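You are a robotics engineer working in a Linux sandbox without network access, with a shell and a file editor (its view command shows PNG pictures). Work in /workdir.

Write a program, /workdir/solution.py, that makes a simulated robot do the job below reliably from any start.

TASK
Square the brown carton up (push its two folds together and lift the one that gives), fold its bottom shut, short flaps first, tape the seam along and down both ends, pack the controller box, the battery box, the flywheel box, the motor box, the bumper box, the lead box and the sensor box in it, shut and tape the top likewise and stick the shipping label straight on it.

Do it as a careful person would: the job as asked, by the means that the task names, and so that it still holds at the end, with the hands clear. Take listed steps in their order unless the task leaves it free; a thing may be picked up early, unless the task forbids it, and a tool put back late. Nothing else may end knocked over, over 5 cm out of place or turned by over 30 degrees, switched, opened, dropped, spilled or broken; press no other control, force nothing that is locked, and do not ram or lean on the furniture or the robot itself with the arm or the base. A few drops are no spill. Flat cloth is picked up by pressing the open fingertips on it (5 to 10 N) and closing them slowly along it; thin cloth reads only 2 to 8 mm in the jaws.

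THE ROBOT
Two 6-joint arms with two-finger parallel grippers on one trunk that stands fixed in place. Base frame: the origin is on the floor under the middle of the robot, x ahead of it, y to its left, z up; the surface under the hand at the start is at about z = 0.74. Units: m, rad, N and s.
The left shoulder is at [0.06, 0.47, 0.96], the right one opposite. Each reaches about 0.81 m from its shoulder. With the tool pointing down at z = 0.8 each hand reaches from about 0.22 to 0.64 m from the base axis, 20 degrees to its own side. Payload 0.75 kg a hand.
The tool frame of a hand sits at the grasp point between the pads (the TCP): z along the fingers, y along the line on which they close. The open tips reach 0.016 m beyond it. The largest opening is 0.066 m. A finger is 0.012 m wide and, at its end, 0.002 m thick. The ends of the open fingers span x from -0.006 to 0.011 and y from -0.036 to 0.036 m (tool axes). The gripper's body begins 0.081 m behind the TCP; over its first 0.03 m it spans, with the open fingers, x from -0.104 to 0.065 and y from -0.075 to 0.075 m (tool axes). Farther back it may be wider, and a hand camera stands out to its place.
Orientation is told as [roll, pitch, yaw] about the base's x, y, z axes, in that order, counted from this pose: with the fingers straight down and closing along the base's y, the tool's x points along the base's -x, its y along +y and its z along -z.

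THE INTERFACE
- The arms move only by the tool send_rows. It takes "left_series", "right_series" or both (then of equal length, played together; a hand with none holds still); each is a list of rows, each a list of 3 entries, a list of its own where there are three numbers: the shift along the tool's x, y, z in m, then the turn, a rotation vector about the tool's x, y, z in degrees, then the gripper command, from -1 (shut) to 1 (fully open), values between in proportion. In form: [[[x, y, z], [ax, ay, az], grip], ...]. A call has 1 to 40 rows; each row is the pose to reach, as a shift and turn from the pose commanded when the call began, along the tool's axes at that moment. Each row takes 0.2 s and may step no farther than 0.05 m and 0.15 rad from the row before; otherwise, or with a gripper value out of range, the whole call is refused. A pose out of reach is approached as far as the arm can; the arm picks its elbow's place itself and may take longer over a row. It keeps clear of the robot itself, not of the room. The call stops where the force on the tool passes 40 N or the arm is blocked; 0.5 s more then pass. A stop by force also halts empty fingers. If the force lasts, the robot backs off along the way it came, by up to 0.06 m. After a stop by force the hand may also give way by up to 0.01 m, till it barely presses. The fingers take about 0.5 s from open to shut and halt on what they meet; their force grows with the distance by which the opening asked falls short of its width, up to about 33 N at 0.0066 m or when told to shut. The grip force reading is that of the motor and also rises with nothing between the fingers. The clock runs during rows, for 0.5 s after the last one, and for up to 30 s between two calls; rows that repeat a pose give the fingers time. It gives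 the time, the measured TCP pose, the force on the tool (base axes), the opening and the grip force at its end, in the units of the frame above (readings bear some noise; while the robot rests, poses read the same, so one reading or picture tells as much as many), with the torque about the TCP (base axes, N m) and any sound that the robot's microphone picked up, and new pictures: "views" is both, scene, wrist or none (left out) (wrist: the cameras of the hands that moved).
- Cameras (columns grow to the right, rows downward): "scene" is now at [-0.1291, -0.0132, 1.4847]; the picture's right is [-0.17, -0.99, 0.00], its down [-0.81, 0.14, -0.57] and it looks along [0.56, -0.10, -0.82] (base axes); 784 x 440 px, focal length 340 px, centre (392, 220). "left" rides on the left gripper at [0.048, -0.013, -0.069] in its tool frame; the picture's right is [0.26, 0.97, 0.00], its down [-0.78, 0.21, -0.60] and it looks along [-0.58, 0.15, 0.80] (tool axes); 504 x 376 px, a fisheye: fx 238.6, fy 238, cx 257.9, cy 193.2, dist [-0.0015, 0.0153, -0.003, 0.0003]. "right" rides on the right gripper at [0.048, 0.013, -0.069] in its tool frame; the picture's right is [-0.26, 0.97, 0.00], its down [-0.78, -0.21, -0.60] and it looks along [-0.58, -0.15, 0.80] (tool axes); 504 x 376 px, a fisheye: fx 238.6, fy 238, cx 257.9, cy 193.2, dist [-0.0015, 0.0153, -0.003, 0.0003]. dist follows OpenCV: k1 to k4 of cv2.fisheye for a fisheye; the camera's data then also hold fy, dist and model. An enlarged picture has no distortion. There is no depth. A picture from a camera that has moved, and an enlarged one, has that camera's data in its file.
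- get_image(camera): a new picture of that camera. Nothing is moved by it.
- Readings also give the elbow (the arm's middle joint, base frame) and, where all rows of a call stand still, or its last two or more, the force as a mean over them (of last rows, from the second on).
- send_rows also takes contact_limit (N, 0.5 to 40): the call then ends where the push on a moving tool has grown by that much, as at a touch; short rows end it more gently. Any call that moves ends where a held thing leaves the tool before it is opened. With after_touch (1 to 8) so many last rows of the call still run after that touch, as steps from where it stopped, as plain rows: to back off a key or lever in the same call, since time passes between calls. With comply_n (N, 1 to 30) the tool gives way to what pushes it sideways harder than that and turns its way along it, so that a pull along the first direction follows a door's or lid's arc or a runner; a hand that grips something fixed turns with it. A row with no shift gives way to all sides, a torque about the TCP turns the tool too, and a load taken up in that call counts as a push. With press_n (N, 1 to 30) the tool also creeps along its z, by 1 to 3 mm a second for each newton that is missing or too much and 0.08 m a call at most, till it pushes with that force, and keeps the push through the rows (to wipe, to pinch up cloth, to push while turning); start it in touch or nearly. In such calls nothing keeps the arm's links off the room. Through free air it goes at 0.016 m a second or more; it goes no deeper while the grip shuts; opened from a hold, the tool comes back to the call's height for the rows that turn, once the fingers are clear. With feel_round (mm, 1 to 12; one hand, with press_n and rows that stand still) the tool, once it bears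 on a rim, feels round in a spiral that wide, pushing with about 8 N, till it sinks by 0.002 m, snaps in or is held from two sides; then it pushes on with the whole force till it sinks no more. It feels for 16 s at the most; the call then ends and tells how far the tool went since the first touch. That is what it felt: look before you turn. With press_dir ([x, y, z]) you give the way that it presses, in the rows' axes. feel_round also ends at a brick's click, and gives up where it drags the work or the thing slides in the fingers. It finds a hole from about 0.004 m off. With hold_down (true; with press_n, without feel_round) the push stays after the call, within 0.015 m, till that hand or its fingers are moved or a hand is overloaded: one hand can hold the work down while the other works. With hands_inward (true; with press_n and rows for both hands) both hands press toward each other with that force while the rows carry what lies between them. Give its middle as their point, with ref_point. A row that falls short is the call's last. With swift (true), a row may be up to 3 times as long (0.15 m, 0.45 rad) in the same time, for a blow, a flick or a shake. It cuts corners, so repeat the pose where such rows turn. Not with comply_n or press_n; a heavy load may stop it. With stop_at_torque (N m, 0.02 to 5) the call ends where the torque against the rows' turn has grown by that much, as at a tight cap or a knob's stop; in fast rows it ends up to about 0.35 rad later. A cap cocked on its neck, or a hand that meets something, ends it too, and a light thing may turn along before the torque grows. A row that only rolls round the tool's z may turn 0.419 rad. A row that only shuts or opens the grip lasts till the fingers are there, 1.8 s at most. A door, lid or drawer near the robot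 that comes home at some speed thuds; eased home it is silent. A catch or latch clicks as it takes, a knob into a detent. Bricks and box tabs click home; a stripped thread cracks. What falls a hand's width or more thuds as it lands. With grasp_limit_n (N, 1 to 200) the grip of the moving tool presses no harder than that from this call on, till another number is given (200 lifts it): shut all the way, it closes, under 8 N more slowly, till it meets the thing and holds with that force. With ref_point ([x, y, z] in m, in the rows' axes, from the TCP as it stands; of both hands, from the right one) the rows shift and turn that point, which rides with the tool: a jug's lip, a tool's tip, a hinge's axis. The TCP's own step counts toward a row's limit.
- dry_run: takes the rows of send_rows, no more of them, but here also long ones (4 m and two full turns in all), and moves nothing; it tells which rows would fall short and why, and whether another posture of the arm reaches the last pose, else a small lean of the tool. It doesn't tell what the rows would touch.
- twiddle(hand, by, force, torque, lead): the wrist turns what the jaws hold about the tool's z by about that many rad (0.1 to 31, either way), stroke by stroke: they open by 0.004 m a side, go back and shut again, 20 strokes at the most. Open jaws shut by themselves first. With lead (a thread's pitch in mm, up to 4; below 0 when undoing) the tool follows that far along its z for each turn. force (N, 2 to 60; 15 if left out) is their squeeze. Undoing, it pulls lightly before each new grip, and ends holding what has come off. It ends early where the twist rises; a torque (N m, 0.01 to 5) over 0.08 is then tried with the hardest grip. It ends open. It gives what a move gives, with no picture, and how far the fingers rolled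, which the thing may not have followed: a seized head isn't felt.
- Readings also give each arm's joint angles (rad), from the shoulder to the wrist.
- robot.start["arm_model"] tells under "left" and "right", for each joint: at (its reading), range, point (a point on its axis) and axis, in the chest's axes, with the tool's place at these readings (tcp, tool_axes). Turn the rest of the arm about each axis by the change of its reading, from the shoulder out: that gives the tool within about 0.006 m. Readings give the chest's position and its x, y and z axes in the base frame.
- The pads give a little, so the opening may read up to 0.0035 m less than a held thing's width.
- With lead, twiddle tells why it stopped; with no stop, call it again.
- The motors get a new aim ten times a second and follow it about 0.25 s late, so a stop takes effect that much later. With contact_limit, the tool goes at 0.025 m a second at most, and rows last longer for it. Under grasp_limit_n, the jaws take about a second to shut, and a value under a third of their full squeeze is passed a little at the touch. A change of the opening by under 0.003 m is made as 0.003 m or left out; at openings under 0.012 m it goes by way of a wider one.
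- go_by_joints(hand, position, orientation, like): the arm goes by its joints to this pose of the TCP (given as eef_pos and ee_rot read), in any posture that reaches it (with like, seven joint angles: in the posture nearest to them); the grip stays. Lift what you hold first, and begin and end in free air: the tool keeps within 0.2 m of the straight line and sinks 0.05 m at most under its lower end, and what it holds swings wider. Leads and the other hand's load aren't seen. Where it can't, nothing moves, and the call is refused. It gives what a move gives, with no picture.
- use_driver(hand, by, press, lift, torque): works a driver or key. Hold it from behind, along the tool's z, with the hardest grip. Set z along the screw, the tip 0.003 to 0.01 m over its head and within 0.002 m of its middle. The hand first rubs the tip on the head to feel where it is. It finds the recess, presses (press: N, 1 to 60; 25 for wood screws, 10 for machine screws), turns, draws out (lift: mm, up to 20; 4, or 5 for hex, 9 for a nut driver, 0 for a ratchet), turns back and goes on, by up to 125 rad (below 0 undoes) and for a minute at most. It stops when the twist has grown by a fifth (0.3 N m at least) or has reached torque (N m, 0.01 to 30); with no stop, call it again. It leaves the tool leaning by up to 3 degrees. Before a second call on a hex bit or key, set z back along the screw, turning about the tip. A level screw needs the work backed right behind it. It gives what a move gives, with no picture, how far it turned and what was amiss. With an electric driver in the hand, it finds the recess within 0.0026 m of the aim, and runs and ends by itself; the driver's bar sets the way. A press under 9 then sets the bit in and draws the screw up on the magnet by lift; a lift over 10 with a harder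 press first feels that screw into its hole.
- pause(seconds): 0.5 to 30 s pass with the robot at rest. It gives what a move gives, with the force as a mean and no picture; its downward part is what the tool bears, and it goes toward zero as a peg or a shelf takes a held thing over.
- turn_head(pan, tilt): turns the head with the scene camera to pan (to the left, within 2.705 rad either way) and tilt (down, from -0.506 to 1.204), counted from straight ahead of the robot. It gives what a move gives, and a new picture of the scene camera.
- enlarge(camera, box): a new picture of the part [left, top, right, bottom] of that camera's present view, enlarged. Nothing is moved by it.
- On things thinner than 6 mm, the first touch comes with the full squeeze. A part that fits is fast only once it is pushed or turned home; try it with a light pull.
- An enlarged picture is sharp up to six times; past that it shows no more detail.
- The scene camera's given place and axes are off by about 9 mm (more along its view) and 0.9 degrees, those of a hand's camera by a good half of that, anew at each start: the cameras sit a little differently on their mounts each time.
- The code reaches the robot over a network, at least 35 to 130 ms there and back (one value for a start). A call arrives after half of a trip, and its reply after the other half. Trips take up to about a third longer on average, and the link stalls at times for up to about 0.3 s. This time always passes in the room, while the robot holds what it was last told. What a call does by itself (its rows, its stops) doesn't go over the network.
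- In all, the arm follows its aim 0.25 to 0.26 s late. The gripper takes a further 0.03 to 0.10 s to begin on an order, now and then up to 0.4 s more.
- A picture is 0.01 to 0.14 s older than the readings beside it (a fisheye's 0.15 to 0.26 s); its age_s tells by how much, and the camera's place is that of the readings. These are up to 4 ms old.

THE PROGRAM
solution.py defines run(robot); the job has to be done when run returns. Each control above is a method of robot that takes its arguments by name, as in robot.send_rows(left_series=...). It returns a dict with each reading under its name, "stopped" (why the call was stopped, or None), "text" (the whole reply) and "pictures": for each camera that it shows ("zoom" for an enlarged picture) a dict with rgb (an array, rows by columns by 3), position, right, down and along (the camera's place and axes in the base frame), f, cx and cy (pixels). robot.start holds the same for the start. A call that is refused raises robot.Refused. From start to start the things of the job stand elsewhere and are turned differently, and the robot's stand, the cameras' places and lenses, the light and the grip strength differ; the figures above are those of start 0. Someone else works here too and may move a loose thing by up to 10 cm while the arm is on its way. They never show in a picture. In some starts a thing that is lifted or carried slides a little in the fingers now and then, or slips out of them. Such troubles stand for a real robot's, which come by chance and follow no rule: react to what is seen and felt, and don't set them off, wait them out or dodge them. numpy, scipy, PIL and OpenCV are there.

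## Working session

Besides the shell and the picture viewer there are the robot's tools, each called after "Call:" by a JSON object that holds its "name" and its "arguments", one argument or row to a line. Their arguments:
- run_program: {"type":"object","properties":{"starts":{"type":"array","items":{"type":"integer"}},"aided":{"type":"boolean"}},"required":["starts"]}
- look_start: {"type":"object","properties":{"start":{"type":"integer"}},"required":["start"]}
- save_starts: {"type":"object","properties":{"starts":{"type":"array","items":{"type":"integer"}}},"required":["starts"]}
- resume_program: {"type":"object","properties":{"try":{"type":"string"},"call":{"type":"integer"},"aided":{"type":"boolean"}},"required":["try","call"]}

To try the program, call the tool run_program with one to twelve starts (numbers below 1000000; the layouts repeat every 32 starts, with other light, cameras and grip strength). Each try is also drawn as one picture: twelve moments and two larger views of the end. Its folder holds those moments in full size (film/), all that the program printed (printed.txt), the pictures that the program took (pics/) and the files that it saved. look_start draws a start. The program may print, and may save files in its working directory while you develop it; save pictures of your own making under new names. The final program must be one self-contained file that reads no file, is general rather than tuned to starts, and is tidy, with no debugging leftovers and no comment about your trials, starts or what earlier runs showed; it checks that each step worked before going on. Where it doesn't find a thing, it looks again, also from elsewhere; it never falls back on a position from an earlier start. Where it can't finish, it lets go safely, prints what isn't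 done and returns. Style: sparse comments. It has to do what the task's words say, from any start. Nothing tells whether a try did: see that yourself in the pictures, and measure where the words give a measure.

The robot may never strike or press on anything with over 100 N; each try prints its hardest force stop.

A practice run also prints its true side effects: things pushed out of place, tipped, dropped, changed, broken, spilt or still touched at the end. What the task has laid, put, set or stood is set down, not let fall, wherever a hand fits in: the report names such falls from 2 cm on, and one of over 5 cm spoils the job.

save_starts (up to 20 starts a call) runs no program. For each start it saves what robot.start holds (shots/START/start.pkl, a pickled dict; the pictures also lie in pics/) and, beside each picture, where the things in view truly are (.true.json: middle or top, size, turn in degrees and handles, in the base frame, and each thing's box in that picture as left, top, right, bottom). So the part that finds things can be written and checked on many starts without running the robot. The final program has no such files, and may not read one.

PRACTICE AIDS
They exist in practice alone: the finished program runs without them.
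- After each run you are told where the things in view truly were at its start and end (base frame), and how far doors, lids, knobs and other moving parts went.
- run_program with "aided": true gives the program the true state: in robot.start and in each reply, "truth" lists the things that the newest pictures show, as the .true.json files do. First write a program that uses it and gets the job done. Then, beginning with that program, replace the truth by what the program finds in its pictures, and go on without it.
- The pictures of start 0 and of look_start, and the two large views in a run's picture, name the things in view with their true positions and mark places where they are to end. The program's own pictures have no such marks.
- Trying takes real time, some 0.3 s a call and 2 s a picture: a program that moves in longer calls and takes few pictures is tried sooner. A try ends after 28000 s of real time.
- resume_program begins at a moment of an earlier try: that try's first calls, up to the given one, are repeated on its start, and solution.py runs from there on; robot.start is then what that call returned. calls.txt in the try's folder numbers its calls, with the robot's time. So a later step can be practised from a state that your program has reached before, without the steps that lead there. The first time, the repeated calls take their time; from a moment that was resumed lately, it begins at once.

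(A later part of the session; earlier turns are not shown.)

```bash
cd /workdir && cat src/paths.py src/job.py
```

```text
# ------------------------------------------------------------------ where the hands go on the carton

def leant(toward, degrees, twist=0):
    """Tool axes with the wrist and the tool's x leaning toward a level direction."""
    return frame(leaning(toward, degrees), x=toward) @ rot_z(rad(twist))


def at_fold(h, fold, u, squeeze, lift=0.0, up=0.0):
    """A shut hand at its fold of the flat carton; `fold` is the left one."""
    if h == "left":
        return tip_at(fold + (squeeze / 2 - 0.004) * u + up * EZ, leant(-u, 27), SHUT)
    return tip_at(fold + (0.42 - squeeze / 2) * u + (0.002 + lift + up) * EZ, leant(-u, 10), SHUT)


def at_corner(h, foot, u, shear):
    """The left hand behind the tube's foot, the right one over its raised corner."""
    squeeze = np.interp(shear, (25, 60, 90, 100), (0.016, 0.008, 0.008, 0))
    if h == "left":
        return tip_at(foot + 0.003 * EZ + (squeeze / 2 - 0.006) * u, leant(-u, np.interp(shear, (35, 90), (27, 50))), SHUT)
    up = u * np.cos(rad(shear)) + EZ * np.sin(rad(shear))
    R = leant(-u, np.interp(shear, (30, 90, 115), (10, 27, 38)))
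    down = np.interp(shear, (70, 97), (0, 0.012)) * unit(up + EZ)
    return tip_at(foot + (0.244 - squeeze / 2) * u + 0.17 * up + 0.008 * EZ + R @ vec(-0.011, 0, 0.014) - down, R, SHUT)


def raising(h, fold, u, first, slide):
    """Poses that take the tube from one angle to square, while its foot slides."""
    shears = np.linspace(first, 90, 8)
    return [at_corner(h, fold + u * slide * (shear - first + 20) / (110 - first), u, shear) for shear in shears]


def standing_up(h, centre, yaw, shear, far, goal, pitch, most):
    """Pinching the near short flaps and tipping the lying carton over its far edge: approach, turn, and leaving."""
    height = np.interp(pitch, (15, 35), (0.058, 0.04))
    ahead = heading(yaw + wrap(goal.axis - yaw, 180) + 90)
    start, end = centre + far * heading(yaw + 90), goal.centre - 0.089 * ahead

    def pose(share, turn, rise, back=0.0, gap=SHUT):
        u = heading(yaw + share * wrap(goal.axis - yaw, 180))
        v = np.cross(EZ, u)
        grip = (SIDE[h] * 0.122 + (height + 0.085) / np.tan(rad(shear))) * u - (far + 0.112) * v + (0.089 + height) * EZ
        dip = rad(pitch + min(turn, most))
        R = frame(v * np.cos(dip) - EZ * np.sin(dip), y=-u)
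        return Pose(start + (end - start) * share + rise * EZ + expm(-u * rad(turn)) @ grip - back * R[:, 2], R, gap)

    lifted = [pose(share, share * most, 0.016) for share in np.linspace(0, 1, 9)]
    return ([pose(0, 0, 0.02, 0.06, 0.055), pose(0, 0, 0.005, 0.045, 0.055), pose(0, 0, 0, 0, 0.055)],
            lifted + [pose(1, most, 0), pose(1, 90, -0.002)], [pose(1, 90, 0, 0.02, 0.045), pose(1, 90, 0, 0.05, 0.045).moved(-0.03 * ahead)])


def short_flap(h, carton, angle, steep=0, reach=0.062, off=0.001):
    side = LEFT if h == "left" else RIGHT
    lean = np.interp(angle, (0, 60, 90, 150), (50, 35, 25, 6)) + steep
    return tip_at(carton.on_flap(side, angle, reach, off), leant(carton.out(side), lean, 180), SHUT)


def long_flap(h, carton, angle, skew, lean, reach=0.062, off=0.001):
    """The left hand on the far long flap, the right one on the near one."""
    side, along = (FAR, 0.05) if h == "left" else (NEAR, 0.015)
    R = leant(carton.out(side + skew + (h == "left") * angle / 6), lean + np.interp(angle, (0, 90), (8, 0)))
    return tip_at(carton.on_flap(side, angle, reach, off) + along * carton.out(LEFT), R, SHUT if h == "left" else 0.04)


def straddling(carton, up, force=0.0):
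    """The open left hand with a finger on either long flap."""
    return tip_at(carton.at(0.07, 0, 0.007 + up), leant(carton.out(-15), 45), OPEN, -force * EZ)


def dragging(carton, centre, axis, first, last, flip):
    """Pinching the near long flap and taking it along; the hand leans in the flap's plane."""
    def pinch(share, up, gap):
        there = Carton(carton.centre + share * (centre - carton.centre), carton.axis + share * (axis - carton.axis), carton.rim)
        R = frame(leaning(there.out(LEFT), first + share * (last - first)), y=flip * there.out(NEAR))
        return Pose(there.at(0, 0.087, 0.066 + up), R, gap)

    return [pinch(0, 0.05, 0.055), pinch(0, 0, 0.055), *(pinch(k, 0.001, SHUT) for k in np.linspace(0, 1, 5)), pinch(1, 0.06, 0.045)]


# The gun's frame: x along its handle to the nose, z up as it lies, the origin in the handle's middle.
GUN_TOOL = leant(-EX, 36)
GUN_GRIP = vec(0.04, 0, -0.012) - 0.01 * GUN_TOOL[:, 2]
ROLLER = vec(0.232, -0.031, 0)
GUN_BALLS = np.array([(-0.045, 0, 0, 0.022), (0.19, -0.012, 0, 0.03), (0.222, -0.025, 0, 0.026)]
                     + [(*p[:2], 0, 0.034) for p in disc(0.125, 0.023, 0.027, (0,))[::4]])


def in_hand(points):
    return (points - GUN_GRIP) @ GUN_TOOL


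def gun_path(centre, yaw):
    axes = rot_z(rad(yaw))
    grasp = Pose(centre + 0.029 * EZ + axes @ GUN_GRIP, axes @ GUN_TOOL, 0.056)
    return [grasp.moved(0.15 * EZ), grasp.moved(0.045 * EZ), grasp, grasp.moved(0.12 * EZ)]


def rolling(carton, along, up, tilt, inward=0.0, down=0.0):
    """The gun over the seam: its roller's place, its handle's angle from the axis, and its push on the carton."""
    t, w = carton.out(LEFT), carton.out(NEAR)
    nose = -t * np.cos(rad(tilt)) - EZ * np.sin(rad(tilt))
    axes = frame(w, x=nose)
    push = -np.sign(along) * inward * t - down * EZ
    return Pose(carton.at(along, 0, up) + 0.0014 * push + axes @ (GUN_GRIP - ROLLER), axes @ GUN_TOOL, SHUT, push)


def first_half(carton, force):
    """Up the right end wall, round its corner and along the seam to near the middle."""
    return [rolling(carton, *k) for k in (
        (-0.175, -0.056, 133), (-0.136, -0.056, 135), (-0.136, -0.056, 135, force), (-0.136, -0.006, 135, force),
        (-0.138, 0.012, 130), (-0.124, 0.024, 122), (-0.116, 0.016, 118, 0, force), (-0.02, 0.016, 100, 0, force), (-0.025, 0.05, 95))]


def second_half(carton, force):
    """On along the seam, down the left end wall, and away till the blade has cut the tape."""
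    return [rolling(carton, *k) for k in (
        (-0.025, 0.05, 60), (-0.04, 0.016, 60), (-0.04, 0.016, 60, 0, force), (0.116, 0.016, 45, 0, force), (0.135, 0.02, 36),
        (0.148, 0.006, 30), (0.142, -0.01, 27), (0.136, -0.01, 26, force), (0.136, -0.058, 26, force),
        (0.16, -0.052, 32), (0.18, 0.0, 45), (0.15, 0.1, 60))]


def steadying(carton, up, force=0.0):
    """The shut left hand on the far long flap, out of the gun's way."""
    return tip_at(carton.at(0, -0.062, 0.009 + up), leant(carton.out(-60), 45), SHUT, -force * EZ)


def laying_down(h, carton, centre, axis, lean, twist, first):
    """A pad on either end wall, beside the near wall: lifted there, the carton tips over by its own weight."""
    start = carton.at(0, 0.069) * (1, 1, 0)

    def pose(share, height, roll, off=0.0, force=24.0):
        along = heading(carton.axis + share * (axis - carton.axis))
        outward = -SIDE[h] * along
        R = expm(along * rad(first + roll)) @ leant(outward, lean, twist)
        pad = start + share * (centre - start) * (1, 1, 0) + (TABLE + height) * EZ + (0.124 + off) * outward
        return tip_at(pad - np.sign(R[:, 1] @ outward) * OPEN / 2 * R[:, 1], R, OPEN, -force * outward)

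    return ([pose(0, 0.185, 0, 0.06, 0), pose(0, 0.153, 0, 0.02, 0)], [pose(0, 0.153, 0, 0, 0), pose(0, 0.153, 0)],
            [pose(0, 0.17, 0), pose(0.15, 0.2, 0), pose(0.4, 0.232, 0), pose(0.7, 0.235, 20), pose(1, 0.232, 40)],
            [pose(1, 0.156, 40), pose(1, 0.158, 40, 0.02, 0), pose(1, 0.19, 40, 0.06, 0)])


def stowing(carton, spot, lean, slide):
    """Down the carton's middle, where the hand has room, and only then along to the box's place."""
    down = box_grasp(spot, 0, lean, 0, slide)
    along = (down.p - carton.centre) @ carton.out(LEFT)

    def pose(share, z, start_lean=12):
        at = down.p + (1 - share) * (0.004 - along) * carton.out(LEFT)
        return Pose(vec(*at[:2], z), leant(carton.out(LEFT), start_lean + share * (lean - start_lean)), down.gap)

    low = TABLE + (0.102 if along > 0 else 0.085)
    return [pose(0, TABLE + 0.24, 20), pose(0.1, TABLE + 0.16), pose(0.92, max(low, down.p[2] + 0.03)), down.moved(0.012 * EZ), down]


def wedging(carton):
    """The open right hand: one finger folds the right short flap, then both sink between the short flaps' edges."""
    R, t = leant(carton.out(NEAR), 15), carton.out(LEFT)
    fold = [carton.on_flap(RIGHT, angle, 0.066, 0.001) + OPEN / 2 * t for angle in range(0, 91, 10)]
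    way = [carton.at(-0.125, 0, 0.11), carton.at(-0.115, 0, 0.064), *fold, carton.at(0, 0, -0.01), carton.at(0, 0, -0.028)]
    return [tip_at(p - 0.008 * carton.out(NEAR), R, OPEN) for p in way]


def pinning(carton):
    """The left hand folds the left short flap, in step with the wedge, and keeps it down from near its crease."""
    R = leant(carton.out(LEFT), 44)
    way = [carton.on_flap(LEFT, 0, 0.06, 0.045), carton.on_flap(LEFT, 0, 0.055, 0.015)]
    way += [carton.on_flap(LEFT, angle, np.interp(angle, (0, 105), (0.055, 0.038)), 0.002) for angle in np.linspace(0, 105, 10)]
    return [tip_at(p, R, SHUT) for p in way + way[-1:] * 2]


def changing_flaps(h, carton, *how):
    """A hand's way from the short flaps to its long flap, and the folding of that."""
    start = long_flap(h, carton, 0, *how, off=0.04)
    if h == "left":
        R = leant(carton.out(-20), 41)
        way = [tip_at(carton.at(0.145, 0, 0.065), R, SHUT), tip_at(carton.at(0.16, -0.125, 0.07), R, SHUT)]
    else:
        wedge = wedging(carton)[-1]
        way = [wedge.moved(-0.14 * wedge.R[:, 2]), start.moved(0.055 * EZ)]
    return way + [start] + [long_flap(h, carton, angle, *how) for angle in range(0, 101, 10)]


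# ------------------------------------------------------------------ the job

BODY = vec(0.248, 0.178, 0.109)
STATIONS = {"stand": (vec(0.35, -0.05, 0), 105), "bottom": (vec(0.385, -0.13, 0), 132), "turn": (vec(0.45, -0.05, 0), 95),
            "pack": (vec(0.375, -0.03, 0), 122), "top": (vec(0.43, -0.15, 0), 130)}

STACKS = ((-0.07, 26, 0.024), (0.007, 8, 0.0), (0.078, -14, -0.02))  # place on the carton's axis; the hand's lean and offset there
STACK_OF = dict(zip(BOXES, (0, 0, 1, 1, 2, 2, 1)))
FLOOR = TABLE + 0.006


def on_table(centre, yaw, size):
    return Block((*centre[:2], TABLE + size[2] / 2), yaw, size)


def across(box, turn):
    """The width of a box between jaws that are turned so far from its length."""
    return box.size[1 - int(round(turn / 90)) % 2]


def span(box, turn, roll):
    """The widest that jaws can close on a box which they meet askew."""
    skew = rad(abs(wrap(turn, 90)))
    return across(box, turn) / np.cos(skew) / np.cos(rad(roll)) + 0.014 * np.tan(skew)


def box_grasp(box, turn, lean, roll=0, slide=0.0):
    """The open hand round a box, its x turned from the box's length, its wrist leaning that way."""
    way = heading(box.yaw + turn)
    R = expm(way * rad(roll)) @ frame(leaning(way, lean), x=way)
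    pad = box.centre + slide * way
    lowest = 0.005 + 0.01 * np.cos(rad(lean)) + 0.008 * abs(np.sin(rad(lean))) + 0.015 * abs(np.sin(rad(roll)))
    pad[2] = max(pad[2], box.top - box.size[2] + lowest)
    return Pose(pad - 0.006 * R[:, 2], R, min(OPEN, span(box, turn, roll) + 0.024))


def jaws(box):
    return Block(box.centre, box.yaw, (0.03, box.size[1] + 0.052, 0.1))


def pick_path(box, *how):
    grasp = box_grasp(box, *how)
    return [grasp.moved(0.025 * EZ - 0.055 * grasp.R[:, 2]), grasp.moved(0.028 * EZ), grasp, grasp.moved(0.06 * EZ)]


def put_path(box, *how):
    grasp = box_grasp(box, *how)
    return [grasp.moved(0.06 * EZ), grasp]


class Job:
    def __init__(self, robot):
        self.rig = Rig(robot)
        self.things = self.rig.things
        self.eyes = self.flat = self.tube = self.carton = self.gun = self.label = self.edges = None
        self.far = 0.1365

    # -------------------------------------------------------------- looking

    def calibrate(self):
        rig = self.rig
        self.things["leaflet"] = Block((0.92, 0, 0.9), 0, (0.4, 0.7, 0.4))
        self.things["clutter"] = Block((0.55, 0, 0.78), 0, (0.7, 1.4, 0.08))
        rig.rest(*HANDS)
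        eyes = self.eyes = Eyes(rig)
        for _ in range(3):
            centre, yaw, _ = eyes.scene().find_flat()
            frame_points = on_table(centre, yaw, (0.47, 0.33, 0.01)).corners()
            shots = [("scene", None, eyes.scene(frame_points))]
            centre, yaw, _ = shots[0][2].find_flat(centre, yaw)
            for h in HANDS:
                views = []
                for q in eyes.viewpoints(h, centre, 8):
                    rig.travel(h, q)
                    views.append((h, eyes.hand(h), rig.joints(h)))
                rig.rest(h)
                eyes.white[h] = np.median([view.white for _, view, _ in views], 0)
                shots += [(h, q, View(view.picture, view.position, view.axes, eyes.white[h])) for _, view, q in views]
            pickle.dump(([(h, q, v.picture) for h, q, v in shots], eyes.whole, rig.robot.truth), open("cal.dat", "wb"))  #D
            (centre, yaw), shares = eyes.calibrate(shots, centre, yaw)
            now = eyes.scene(frame_points).find_flat(centre, yaw)
            if np.median(shares) > 0.4 and now[2] > 0.5 and norm(now[0] - centre) < 0.004:
                self.flat = now[:2]
                del self.things["clutter"]
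                return
        raise Failed("the cameras cannot be calibrated on the flat carton")

    def floor_at(self, point):
        return TABLE + 0.011 * ("flat" in self.things and self.things["flat"].distance(vec(*point[:2], TABLE + 0.005)) < 0)

    def spot_box(self, view, name, near=None):
        box, share = view.find_box(name, near, TABLE if near is None else self.floor_at(near))
        if near is None and box and self.floor_at(box.centre) > TABLE:
            box, share = view.find_box(name, box.centre, self.floor_at(box.centre))
        cmp_box(self.rig, name, box, share, near is not None)  #D
        if share > 0.5:
            self.things[name] = box
        return share > 0.5

    def survey(self):
        """Finds the table's edges and all the things of the job."""
        eyes = self.eyes
        self.edges = eyes.scene().find_table()
        left = eyes.scene(cuboid((0.24, 0.72), (-0.2, self.edges[1]), (TABLE,)))
        right = eyes.scene(cuboid((0.26, 0.8), (-0.66, 0.0), (TABLE, TABLE + 0.08)))
        self.note_flat(eyes.scene(on_table(*self.flat, (0.6, 0.46, 0.01)).corners()))
        for name in BOXES:
            if not self.spot_box(left, name) and not self.spot_box(right, name):
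                self.seek_box(name)
        self.note_gun(right)
        self.note_label(right)
        cmp_all(self)  #D

    def note_flat(self, view):
        centre, yaw, share = view.find_flat()
        if share < 0.45:
            raise Failed("the flat carton is not to be seen")
        self.flat, self.things["flat"] = (centre, yaw), on_table(centre, yaw, (0.41, 0.273, 0.012))

    def note_gun(self, view):
        centre, yaw, share = view.find_gun()
        if share > 0.4:
            self.gun = centre, yaw
            self.things["handle"] = on_table(centre, yaw, (0.13, 0.024, 0.046))
            self.things["roll"] = on_table(centre + rot_z(rad(yaw)) @ vec(0.155, 0.013, 0), yaw, (0.175, 0.115, 0.06))
        return share > 0.4

    def note_label(self, view):
        centre, yaw, share = view.find_label()
        if share > 0.5:
            self.label = centre, yaw
            self.things["feeder"] = on_table(centre + 0.02 * heading(yaw + 90), yaw, (0.12, 0.11, 0.075))
        return share > 0.5

    def seek_box(self, name):
        """Looks for a box all over the table, with the arms out of the way."""
        self.rig.rest(*HANDS)
        for y in (0.3, -0.05, -0.4):
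            if self.spot_box(self.eyes.scene(cuboid((0.22, 0.75), (y - 0.33, y + 0.33), (TABLE,))), name):
                return
        raise Failed(f"the {name} box is not to be seen")

    # -------------------------------------------------------------- boxes

    def grasps(self, h, name, askew=False):
        box = self.things[name]
        tilts = list(itertools.product((0, -15, 15, -30, 30), (0, -12, 12))) if askew else [(0, 0)]
        options = [(turn + skew, lean, roll) for turn in (0, 90, 180, 270) for skew, roll in tilts
                   for lean in (-30, -20, -10, 0, 10, 20, 30, 38, 45) if span(box, turn + skew, roll) < 0.0605]
        return self.rig.ranked(h, lambda *how: pick_path(box, *how), options, ignore=(name, "flat", "leaflet", OTHER[h]),
                               cost=lambda turn, lean, roll: 0.015 * abs(wrap(turn, 90)) + 0.003 * abs(lean) + 0.03 * abs(roll))

    def packing_grasps(self, name, box):
        """Grasps with which the left hand can put this box on its stack."""
        _, lean, slide = STACKS[STACK_OF[name]]
        width = max(k for k in box.size[:2] if k < 0.0605)
        options = [(turn, lean + more, 0, slide) for turn in (0, 90, 180, 270) for more in (0, -3, 3) if across(box, turn) == width]
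        return self.rig.ranked("left", lambda *how: pick_path(box, *how), options, ignore=(name, "leaflet", "right"),
                               cost=lambda turn, tilt, *_: 0.03 * abs(tilt - lean))

    def holds(self, h, box, how):
        return across(box, how[0]) - 0.006 < self.rig.width(h) < span(box, how[0], how[2]) + 0.003

    def take(self, h, name, how, q):
        """Takes a box up; False if it is no longer where it was, or not in the jaws."""
        rig, planned = self.rig, self.things[name]
        rig.grip(**{h: box_grasp(planned, *how).gap})
        rig.travel(h, q)
        seen = self.spot_box(self.eyes.hand(h), name, planned.centre)
        box = self.things[name]
        turned = wrap(box.yaw - planned.yaw, 90 if box.size[0] == box.size[1] else 180)
        if not seen or box.size[2] != planned.size[2] or abs(turned) > 15:
            self.seek_box(name)
            return False
        box = Block(box.centre, planned.yaw + turned, box.size)
        _, above, grasp, lifted = pick_path(box, *how)
        rig.move(**{h: above}, shift=0.012)
        rig.settle(h)
        if rig.move(**{h: grasp}, shift=0.007):
            rig.grip(3, **{h: SHUT})
        cmp_grasp(rig, h, name, box, how)  #D
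        width = across(box, how[0])
        holds = self.holds(h, box, how)
        rig.move(**{h: lifted.moved(gap=SHUT) if holds else [rig.aim(h).moved(gap=grasp.gap), lifted]}, shift=0.012)
        if not (holds and self.holds(h, box, how)):
            self.seek_box(name)
            return False
        length = box.size[:2].sum() - width
        middles = [box.centre + k * (length - width) / 2 * heading(box.yaw + how[0]) for k in (-1, 1)]
        rig.arm[h].carry([(*(p - grasp.p) @ grasp.R, 0.55 * width) for p in middles], weight=0.8)
        self.things[name] = Block((0, 0, -1), 0, (length, width, box.size[2]))
        return True

    def put(self, h, name, spot, how, q):
        """Sets the box in the hand down; False if it was lost on the way."""
        rig = self.rig
        above, down = put_path(spot, 0, *how[1:])
        rig.travel(h, q, pace=0.8)
        holds = rig.width(h) > spot.size[1] - 0.008
        if holds:
            rig.move(**{h: down.moved(0.012 * EZ, SHUT)}, shift=0.012)
            rig.settle(h)
            rig.move(**{h: down.moved(-0.002 * EZ, SHUT)}, shift=0.004)
            holds = rig.width(h) > spot.size[1] - 0.008
        rig.arm[h].carry()
        rig.grip(2, **{h: down.gap})
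        rig.move(**{h: above}, shift=0.012)
        self.things[name] = spot
        cmp_box(rig, name, spot, 1, "put")  #D
        if not holds:
            self.seek_box(name)
        return holds

    def shift_box(self, h, name, spots, askew=False):
        """Moves a box to the first of the spots (centre, yaw) that suits; False if there is none."""
        box, rig = self.things[name], self.rig
        others = [self.things[k] for k in BOXES if k != name]
        for how, q in self.grasps(h, name, askew)[:6]:
            width = across(box, how[0])
            size = vec(box.size[:2].sum() - width, width, box.size[2])
            for centre, yaw in spots:
                spot = Block((*centre[:2], self.floor_at(centre) + size[2] / 2), yaw, size)
                if any(min(jaws(spot).gap(b), jaws(b).gap(spot)) < 0 or spot.gap(b) < 0.012 for b in others):
                    continue
                score, there = rig.rate(h, put_path(spot, 0, *how[1:]), ignore=(name, "flat", OTHER[h]))
                if score > 1.6:
                    log("shift", name, h, how, spot.centre, yaw)  #D
                    rig.rest(OTHER[h])
                    if self.take(h, name, how, q):
                        self.put(h, name, spot, how, there)
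                    return True
        return False

    def work_room(self):
        """The parts of the table that the carton and the hands will need."""
        centre, yaw = self.flat
        return ([on_table(centre - 0.25 * heading(yaw), yaw, (0.12, 0.15, 0.1)), on_table(centre, yaw, (0.43, 0.3, 0.1))]
                + [on_table(at, axis, BODY + (0.07 + 0.16 * (k == "top"), 0.07, 0)) for k, (at, axis) in STATIONS.items()])

    def parking(self, name, room):
        """Spots outside the room, those with the most space round them and in easy reach first."""
        (near, left), spots = self.edges, []
        others = [self.things[k] for k in BOXES if k != name]
        for centre in cuboid(np.arange(near + 0.05, 0.62, 0.015), np.arange(0.12, min(left - 0.04, 0.58), 0.015), (0,)):
            for yaw in (0, 90):
                spot = on_table(centre, yaw, self.things[name].size)
                rim = min(left - spot.corners()[:, 1].max(), spot.corners()[:, 0].min() - near)
                if rim > 0.018 and min(spot.gap(b) for b in room) > 0.005:
                    reach = norm(centre[:2] - shoulder("left")[:2])
                    cost = (0.4 * max(reach - 0.42, 0) - 0.1 * centre[1] - min(rim, 0.045)
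                            - min(0.04, *(spot.gap(b) for b in others)) + 0.01 * (yaw > 0))
                    spots += [(cost, centre, yaw), (cost, centre, yaw + 180)]
        return [spot[1:] for spot in sorted(spots, key=lambda spot: spot[0])]

    def clear(self):
        """Moves the boxes out of the carton's way, to where the left hand can get them."""
        relay = [(vec(x, y, 0), yaw) for x, y in ((0.37, 0.0), (0.4, 0.02), (0.34, -0.03), (0.42, -0.03)) for yaw in range(0, 360, 30)]
        for _ in range(30):
            room = self.work_room()
            astray = [k for k in BOXES if min(self.things[k].gap(b) for b in room) < 0 or not self.grasps("left", k)]
            if not astray:
                self.rig.rest(*HANDS)
                before = {k: self.things[k].centre for k in BOXES}
                self.survey()
                if all(norm(self.things[k].centre - before[k]) < 0.015 for k in BOXES):
                    return
                continue
            astray.sort(key=lambda k: (self.floor_at(self.things[k].centre) == TABLE, -self.things[k].centre[1]))
            beside = [k for k in BOXES if any(k != a and self.things[k].gap(self.things[a]) < 0.04 for a in astray)]
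            if not (any(self.shift_box("left", k, self.parking(k, room)) for k in astray)
                    or any(self.shift_box(h, k, relay, askew) for askew in (False, True) for k in astray for h in HANDS[::-1])
                    or any(self.shift_box("left", k, self.parking(k, room)) for k in beside)):
                break
        raise Failed("the boxes cannot be cleared out of the way")
```

```bash
cd /workdir && cat src/job2.py
```

```text
    # -------------------------------------------------------------- erecting the carton

    def see_tube(self, shears):
        """Looks at the lying carton; True if it is where it was."""
        (centre, yaw, _), shape = self.tube, functools.partial(tube, far=self.far)
        view = self.eyes.scene(on_table(centre + 0.04 * heading(yaw), yaw, (0.56, 0.4, 0.2)).corners())
        shear, found, turned, share = view.find_card(shape, shears, centre, yaw)
        if len(shears) > 1 and shear > 2:
            shear, found, turned, share = view.find_card(shape, shear + np.arange(-9, 10, 3), found, turned)
        cmp_tube(self.rig, found, turned, shear, share)  #D
        if share < 0.35:
            raise Failed("the carton is not to be seen")
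        self.tube = found, turned, shear
        reach = 0.17 * np.cos(rad(shear))
        self.things["flat"] = on_table(found + reach / 2 * heading(turned), turned, (0.244 + abs(reach), 0.273, 0.008 + 0.17 * np.sin(rad(shear))))
        return norm(found - centre) < 0.006 and abs(turned - yaw) < 3

    def touch_table(self, poses):
        """Sets both hands down on the table; the heights at which they stop correct the arms' own."""
        rig = self.rig
        rig.both(lambda h: poses[h].moved(0.014 * EZ), shift=0.01)
        rig.settle(*HANDS)
        for h in HANDS:
            for depth in np.arange(-0.008, 0.02, 0.003):
                rig.move(**{h: poses[h].moved(-depth * EZ)}, shift=0.004)
                if rig.lag(h)[2] < -0.004:
                    error = rig.pose(h).tip[2] - 0.011 * abs(poses[h].R[2, 0]) - TABLE
                    log("touch", h, round(error * 1000, 1), rig.lag(h), rig.force(h))  #D
                    rig.arm[h].base = rig.arm[h].base - error * EZ
                    break
        rig.both(lambda h: poses[h].moved(0.006 * EZ))

    def open_flat(self, fold, u, force):
        rig = self.rig
        self.touch_table({h: at_fold(h, fold, u, -0.022) for h in HANDS})
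        rig.both(lambda h: [at_fold(h, fold, u, squeeze, lift) for squeeze, lift in ((-0.012, 0), (0.008, 0), (0.012, 0.022))], shift=0.004)
        for squeeze in np.arange(0.018, 0.09, 0.006):
            if not rig.both(lambda h: at_fold(h, fold, u, squeeze, 0.022), shift=0.004):
                return False
            apart = (rig.pose("right").tip - rig.pose("left").tip) @ u
            log(f"  squeeze {squeeze:.3f} apart {apart:.4f} F {rig.force('left') @ u:.0f} {rig.force('right') @ u:.0f} z {rig.pose('left').tip[2] - TABLE:.4f} {rig.pose('right').tip[2] - TABLE:.4f}", truth_of(rig, "back wall"))  #D
            if (rig.force("right") - rig.force("left")) @ u > 2 * force or apart < 0.4:
                break
        return True

    def square(self):
        """Pushes the folds together, raises the one that gives, and bends the tube past square so that it stays."""
        rig = self.rig
        self.tube = self.flat[0] - 0.085 * heading(self.flat[1]), self.flat[1], 2
        for force in (24, 28, 24, 31, 21, 28, 0):
            self.see_tube((2, 20, 35, 50, 70, 90))
            centre, yaw, shear = self.tube
            if shear > 84:
                return
            u = heading(yaw)
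            fold, first = centre - 0.12 * u, max(shear, 30)

            def path(h, slide):
                start = at_fold(h, fold, u, -0.022) if shear < 10 else at_corner(h, fold, u, shear).moved(SIDE[h] * 0.02 * u)
                bend = [at_corner(h, fold + slide * u, u, angle) for angle in range(100, 141, 10) if h == "right"]
                return [start.moved(0.05 * EZ), start.moved(0.004 * EZ)] + raising(h, fold, u, first, slide) + bend

            plans, goals = rig.agree(path, [(slide,) for slide in np.arange(0, 0.21, 0.03)], ignore=("flat", "table"),
                                     cost=lambda slide: 3 * abs((centre + slide * u)[1] + 0.06))
            paths, foot = {h: path(h, *plans[h]) for h in HANDS}, fold + plans["left"][0] * u
            rig.enter(goals, SHUT)
            if not self.see_tube((shear,)):
                continue
            if self.open_flat(fold, u, force) if shear < 10 else rig.both(lambda h: paths[h][1], shift=0.01):
                rig.both(lambda h: paths[h][2:10], shift=0.008)
                tr(rig, "back wall")  #D
                rig.move(right=at_corner("right", foot, u, 97), shift=0.005)
                stop = rig.aim("left")
                rig.move(left=[stop.moved(0.002 * EZ - 0.03 * u), stop.moved(0.06 * EZ - 0.06 * u), stop.moved(0.2 * EZ - 0.16 * u)], shift=0.01)
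                rig.move(right=paths["right"][10:], shift=0.008)
                rig.pause(5)
                tr(rig, "back wall"); rep(rig, "bent", "right")  #D
                rig.move(right=[at_corner("right", foot, u, angle).moved((0.008 + (130 - angle) * 0.0003) * EZ) for angle in range(130, 79, -10)], shift=0.01)
                self.tube = foot + 0.12 * u, yaw, 90
            rig.both(lambda h: [rig.pose(h).moved(SIDE[h] * 0.02 * u + up * EZ) for up in (0.01, 0.08)])
            self.things["flat"] = on_table(self.tube[0], yaw, (0.3, 0.273, 0.18 if self.tube[2] > 10 else 0.012))
            rig.rest(*HANDS)
        raise Failed("the carton will not stay square")

    def see_carton(self, *states):
        """Looks at the standing carton, whose flaps are in one of the states; True if it is where it was."""
        was = self.carton
        view = self.eyes.scene(Block(was.at(), 0, (0.42, 0.56, 0.3)).corners())
        angles, centre, axis, share = view.find_card(was.shape, states or [was.angles], was.centre, was.axis)
        cmp_carton(self.rig, centre, axis, angles, share)  #D
        if share < 0.3:
            raise Failed("the carton is not to be seen")
        self.place(Carton(centre, axis, was.rim, angles))
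        return norm(centre - was.centre) < 0.007 and abs(axis - was.axis) < 3

    def place(self, carton):
        self.things.pop("flat", None)
        self.carton, self.things["carton"] = carton, carton.block()

    def stand_up(self, rim=ON_FLAPS):
        """Takes the lying carton by its near short flaps and stands it up, with these on top."""
        rig, (at, axis) = self.rig, STATIONS["stand"]
        goal = Carton((max(at[0], self.edges[0] + 0.09), at[1]), axis, rim)
        ways = list(itertools.product((15, 22, 29, 36), (90, 82, 74, 66)))
        for _ in range(4):
            self.see_tube((self.tube[2],))
            plans, goals = rig.agree(lambda h, *how: sum(standing_up(h, *self.tube, self.far, goal, *how), []), ways,
                                     cost=lambda pitch, most: 0.004 * pitch - 0.015 * (most - 90), ignore=("flat",))
            paths = {h: standing_up(h, *self.tube, self.far, goal, *plans[h]) for h in HANDS}
            rig.enter(goals, 0.055)
            if not self.see_tube((self.tube[2],)):
                continue
            rig.both(lambda h: paths[h][0][1])
            rig.settle(*HANDS)
            if rig.both(lambda h: paths[h][0][2], shift=0.01):
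                rig.grip(3, left=SHUT, right=SHUT)
            rep(rig, "pinch")  #D
            if all(0.0012 < rig.width(h) < 0.006 for h in HANDS):
                rig.both(lambda h: paths[h][1], shift=0.012)
                rep(rig, "stood")  #D
                rig.grip(2, left=0.045, right=0.045)
                rig.both(lambda h: paths[h][2], shift=0.012)
                self.place(goal)
                rig.rest(*HANDS)
                self.see_carton()
                return
            rig.grip(2, left=0.055, right=0.055)
            rig.both(lambda h: paths[h][0][0], shift=0.012)
            rig.rest(*HANDS)
        raise Failed("the carton cannot be stood up")

    def drag(self, station, within=0.012):
        """Slides the carton to a station by its near long flap."""
        rig, (at, axis) = self.rig, STATIONS[station]
        for _ in range(5):
            self.see_carton()
            carton = self.carton
            if norm((carton.centre - at)[:2]) < within and abs(carton.axis - axis) < 250 * within:
                return
            how, q = rig.choose("right", lambda *how: dragging(carton, at, axis, *how), ignore=("carton",),
                                options=itertools.product((-30, -15, 0, 15, 30), (-30, -15, 0, 15, 30), (1, -1)),
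                                cost=lambda first, last, flip: 0.003 * (abs(first) + abs(last)) + 0.02 * abs(first - last))
            above, pinch, *way, clear = dragging(carton, at, axis, *how)
            rig.enter({"right": q}, above.gap)
            if not self.see_carton():
                continue
            rig.settle("right")
            if rig.move(right=pinch, shift=0.01):
                rig.grip(3, right=SHUT)
            log("drag", how); rep(rig, "pinch", "right")  #D
            if 0.0012 < rig.width("right") < 0.006:
                rig.move(right=way, shift=0.008, turn=0.04)
                self.place(Carton(at, axis, carton.rim, carton.angles))
                above = clear
            rig.grip(2, right=above.gap)
            rig.move(right=above, shift=0.012)
            rig.rest("right")
        raise Failed("the carton cannot be brought to its place")

    # -------------------------------------------------------------- flaps

    def approach(self, build, own, cost=None):
        """Brings both hands to the start of their paths on the carton; gives each hand's option."""
        for _ in range(4):
            self.see_carton()
            plans, goals = self.rig.agree(lambda h, *how: build(h, self.carton, *how), [()], own, cost, ("carton",))
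            self.rig.enter(goals, SHUT)
            if self.see_carton():
                return plans
        raise Failed("the carton does not stay in its place")

    def crease_short_flaps(self, most):
        """Bends the empty carton's short flaps far inward, so that they spring back to level."""
        rig = self.rig

        def path(h, carton, steep):
            return ([short_flap(h, carton, 0, steep, off=0.045)] + [short_flap(h, carton, a, steep) for a in np.linspace(0, most, 16)])

        plans = self.approach(path, [(-5,), (0,), (5,)], lambda steep: 0.01 * abs(steep))
        paths = {h: path(h, self.carton, *plans[h]) for h in HANDS}
        rig.both(lambda h: paths[h][0])
        rig.settle(*HANDS)
        if rig.both(lambda h: paths[h][1:], shift=0.008):
            rig.pause(14)
        rep(rig, "creased"); tr(rig, "bottom flap")  #D
        rig.both(lambda h: paths[h][-2:7:-1] + [short_flap(h, self.carton, 45, *plans[h], reach=0.08, off=0.07)], shift=0.012)
        self.place(Carton(self.carton.centre, self.carton.axis, ON_FLAPS, (87, 0, 87, 0)))
        rig.rest(*HANDS)

    def fold_long_flaps(self):
        """Shuts both long flaps and leaves the left hand on them; False if they jam."""
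        rig = self.rig

        def path(h, carton, *how):
            return ([long_flap(h, carton, 0, *how, off=0.045)] + [long_flap(h, carton, a, *how) for a in range(0, 101, 10)]
                    + [straddling(carton, 0.01)] * (h == "left"))

        plans = self.approach(path, list(itertools.product((0, 15, 30, 45, 60), (41, 49))), lambda skew, lean: 0.004 * skew)
        paths = {h: path(h, self.carton, *plans[h]) for h in HANDS}
        rig.both(lambda h: paths[h][0])
        rig.settle(*HANDS)
        for k in (3, 4, 5, 6):
            if not rig.both(lambda h: paths[h][1 if k == 3 else k:k + 1], shift=0.008) or max(norm(rig.lag(h)) for h in HANDS) > 0.02:
                rep(rig, "jam")  #D
                rig.both(lambda h: paths[h][0], shift=0.01)
                rig.rest(*HANDS)
                return False
        rig.both(lambda h: paths[h][7:12], shift=0.008)
        return self.hold_shut(paths["left"][10], paths["right"][9])

    def hold_shut(self, left, right):
        """The left hand takes over both long flaps, and the right one leaves."""
        rig = self.rig
        rep(rig, "long"); tr(rig, "flap")  #D
        rig.pause(6)
        rig.move(left=[left.moved(0.004 * EZ), straddling(self.carton, 0.01)], shift=0.008)
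        rig.move(left=straddling(self.carton, 0, 12), shift=0.004)
        rig.move(right=[right, right.moved(0.08 * EZ)])
        self.place(Carton(self.carton.centre, self.carton.axis, self.carton.rim, CLOSED))
        rig.rest("right")
        rep(rig, "hold", "left")  #D
        self.see_carton()
        return True

    def close_bottom(self):
        for most in (154, 160, 165):
            self.drag("stand", 0.05)
            self.crease_short_flaps(most)
            self.drag("bottom")
            if self.fold_long_flaps():
                return
        raise Failed("the bottom flaps will not shut")

    # -------------------------------------------------------------- tape

    def see_gun(self):
        view = self.eyes.scene(on_table(self.gun[0] + 0.08 * heading(self.gun[1]), 0, (0.5, 0.5, 0.06)).corners())
        was = self.gun
        if not self.note_gun(view):
            self.rig.rest("right")
            if not self.note_gun(self.eyes.scene(cuboid((0.22, 0.8), (-0.75, 0.1), (TABLE, TABLE + 0.08)))):
                raise Failed("the tape gun is not to be seen")
        return norm(self.gun[0] - was[0]) < 0.012 and abs(self.gun[1] - was[1]) < 5

    def holds_gun(self):
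        return 0.017 < self.rig.width("right") < 0.032

    def take_gun(self):
        rig = self.rig
        for _ in range(5):
            self.see_gun()
            _, q = rig.choose("right", lambda: gun_path(*self.gun), [()], ignore=("handle", "roll", "table"))
            rig.enter({"right": q}, 0.056)
            view = self.eyes.hand("right")
            red = view.likeness(RED)
            centre, yaw, share = view.fit(red, GUN, *view.search(red, GUN, self.gun[0], self.gun[1] + np.arange(-8, 9, 4), 0.02, 0.004))
            cmp_gun(rig, centre, yaw, share)  #D
            if share < 0.3:
                rig.rest("right")
                continue
            _, above, grasp, lifted = gun_path(centre, yaw)
            rig.move(right=above)
            rig.settle("right")
            if rig.move(right=grasp, shift=0.008):
                rig.grip(3, right=SHUT)
            rep(rig, "gun", "right")  #D
            if self.holds_gun():
                self.gun = centre, yaw
                del self.things["handle"], self.things["roll"]
                rig.arm["right"].carry(np.c_[in_hand(GUN_BALLS[:, :3]), GUN_BALLS[:, 3]], 4.5, in_hand(vec(0.11, 0.012, 0)), in_hand(ROLLER))
                rig.move(right=lifted.moved(gap=SHUT), shift=0.012)
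                return
            rig.move(right=[grasp, above])
        raise Failed("the tape gun cannot be taken up")

    def put_gun(self):
        rig = self.rig
        start, above, grasp, lifted = gun_path(*self.gun)
        _, q = rig.choose("right", lambda: [lifted, grasp], [()], ignore=("table",))
        rig.travel("right", q, pace=0.7)
        rig.move(right=grasp.moved(0.02 * EZ, SHUT), shift=0.012)
        rig.settle("right")
        rig.move(right=grasp.moved(0.001 * EZ, SHUT), shift=0.004)
        rig.arm["right"].carry()
        rig.grip(2, right=SHUT)
        rig.grip(3, right=grasp.gap)
        rig.move(right=[above, start], shift=0.012)
        self.note_gun(self.eyes.scene(on_table(self.gun[0] + 0.08 * heading(self.gun[1]), 0, (0.5, 0.5, 0.06)).corners()))
        rig.rest("right")

    def roll_tape(self, force):
        """One strip over the seam and both ends; the wrist has to turn over half way."""
        rig, carton, arm = self.rig, self.carton, self.rig.arm["right"]
        first, second = first_half(carton, force), second_half(carton, force)
        rig.move(left=straddling(carton, 0, 22), shift=0.004)
        rig.travel("right", arm.postures(first[:1])[1, 0], pace=0.7)
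        rig.settle("right")
        for pose in first[1:-1]:
            rig.move(right=pose, shift=0.005, turn=0.03); rep_roller(self)  #D
        rig.move(left=[straddling(carton, 0.02), steadying(carton, 0.015), steadying(carton, 0)], shift=0.01)
        rig.move(left=steadying(carton, 0, 20))
        rep(rig, "steady", "left")  #D
        rig.move(right=first[-1], shift=0.008)
        rig.swivel("right", arm.postures(second[:1])[0, 0])
        for pose in second[1:]:
            rig.move(right=pose, shift=0.005, turn=0.03); rep_roller(self)  #D
        rig.withdraw("left")
        rig.rest("left")

    def tape(self):
        self.take_gun()
        self.roll_tape(8)
        self.put_gun()
        self.eyes.peer("right", self.carton.at(-0.124, 0, -0.02), self.carton.out(LEFT) - 0.8 * EZ)
        self.rig.rest("right")
        snap(self, self.carton.at(), 0.17, "tape"); self.see_carton()  #D

    # -------------------------------------------------------------- packing

    def lay_down(self):
        """Lays the carton on its side, with its open top toward the robot."""
        rig, (at, axis) = self.rig, STATIONS["turn"]
        plans = self.approach(lambda h, carton, *how: sum(laying_down(h, carton, at, axis, *how), []),
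                              list(itertools.product((50, 56), (-90, 90), (-30, -15, 0))), lambda lean, twist, first: -0.01 * lean)
        paths = {h: laying_down(h, self.carton, at, axis, *plans[h]) for h in HANDS}
        rig.both(lambda h: paths[h][0])
        rig.settle(*HANDS)
        rig.both(lambda h: paths[h][1], shift=0.005)
        rep(rig, "squeezed"); log(norm(rig.pose("left").tip - rig.pose("right").tip))  #D
        rig.both(lambda h: paths[h][2], shift=0.004, turn=0.04)
        rig.pause(2)
        rep(rig, "hang"); log(norm(rig.pose("left").tip - rig.pose("right").tip)); snap(self, key="inside")  #D
        rig.both(lambda h: paths[h][3], shift=0.006)
        del self.things["carton"]
        self.tube, self.far = (vec(*at[:2], TABLE) + 0.015 * heading(axis + 90), axis - 180, 90), 0.056
        self.things["flat"] = on_table(at, axis, (0.248, 0.273, 0.178))
        rig.rest(*HANDS)

    def turn_over(self):
        self.stand_up(UPRIGHT)
        self.drag("pack")

    def stow(self, name, how, level):
        """Sets the box in the left hand down in the carton; False if it was lost on the way."""
        rig, size = self.rig, self.things[name].size
        for _ in range(4):
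            spot = Block((*self.carton.at(STACKS[STACK_OF[name]][0])[:2], level + size[2] / 2), self.carton.axis, size)
            path = stowing(self.carton, spot, how[1], how[3])
            _, q = rig.choose("left", lambda: path, [()], ignore=("carton", "table", "right", *BOXES))
            rig.travel("left", q, pace=0.8)
            if self.see_carton():
                break
        snap(self, self.carton.at(), 0.2, None)  #D
        holds = rig.width("left") > size[1] - 0.008
        if holds:
            rig.settle("left")
            rig.move(left=[pose.moved(gap=SHUT) for pose in path[1:-1]], shift=0.01)
            rig.settle("left")
            rep(rig, "over", "left")  #D
            rig.move(left=path[-1].moved(-0.002 * EZ, SHUT), shift=0.004)
            rep(rig, "down", "left")  #D
            holds = rig.width("left") > size[1] - 0.008
            rig.arm["left"].carry()
            rig.grip(2, left=path[-1].gap)
            rig.move(left=path[-2::-1], shift=0.015)
        rig.arm["left"].carry()
        self.things[name] = spot
        box, share = self.eyes.hand("left").find_box(name, spot.centre, level)
        cmp_box(rig, name, box, share, "in"); cmp_box(rig, name, spot, 1, "put")  #D
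        return holds

    def pack(self):
        levels = [FLOOR] * 3
        self.rig.rest("right")
        for name in BOXES:
            for _ in range(6):
                found = self.packing_grasps(name, self.things[name])
                log("pack", name, found and found[0][0])  #D
                if not found:
                    self.restage(name)
                elif self.take("left", name, *found[0]) and self.stow(name, found[0][0], levels[STACK_OF[name]]):
                    levels[STACK_OF[name]] = self.things[name].top
                    break
            else:
                raise Failed(f"the {name} box cannot be packed")
        self.rig.rest("left")
        self.see_carton()

    def restage(self, name):
        """Moves a box to where it can be taken in the way that its stack needs."""
        size, room = self.things[name].size, [on_table(self.carton.centre, self.carton.axis, BODY + (0.12, 0.12, 0))]
        spots = (spot for spot in self.parking(name, room) if self.packing_grasps(name, on_table(*spot, size)))
        if not self.shift_box("left", name, list(itertools.islice(spots, 30))):
            raise Failed(f"the {name} box is out of reach")

    def fold_top(self):
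        """With the boxes under them the short flaps cannot be creased flat, so the right hand wedges both down."""
        rig = self.rig

        def first(h, carton):
            return pinning(carton) if h == "left" else wedging(carton)

        def path(h, carton, *how):
            return first(h, carton) + changing_flaps(h, carton, *how) + [straddling(carton, 0.01)] * (h == "left")

        plans = self.approach(path, list(itertools.product((15, 30, 45, 60), (41, 49))), lambda skew, lean: 0.004 * skew)
        short, long = ({h: build(h, self.carton, *plans[h][:n]) for h in HANDS} for build, n in ((first, 0), (changing_flaps, 2)))
        rig.both(lambda h: short[h][0])
        rig.settle(*HANDS)
        rig.both(lambda h: short[h][1:-2], shift=0.008)
        rep(rig, "short"); snap(self, self.carton.at(), 0.2, "top flap")  #D
        rig.move(right=short["right"][-2:], shift=0.004)
        rep(rig, "wedge"); snap(self, self.carton.at(), 0.2, "top flap")  #D
        rig.move(left=long["left"][:3], shift=0.012)
        rig.move(left=long["left"][3:9], shift=0.008)
        rep(rig, "far"); snap(self, self.carton.at(), 0.2, "top flap")  #D
        rig.move(right=long["right"][:3], shift=0.012)
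        rig.move(left=long["left"][9:13], shift=0.008)
        rep(rig, "far90"); snap(self, self.carton.at(), 0.2, "top flap")  #D
        rig.move(right=long["right"][3:13], shift=0.008)
        rig.both(lambda h: long[h][13])
        return self.hold_shut(long["left"][12], long["right"][11])

    def close_top(self):
        self.drag("top")
        self.fold_top()
```

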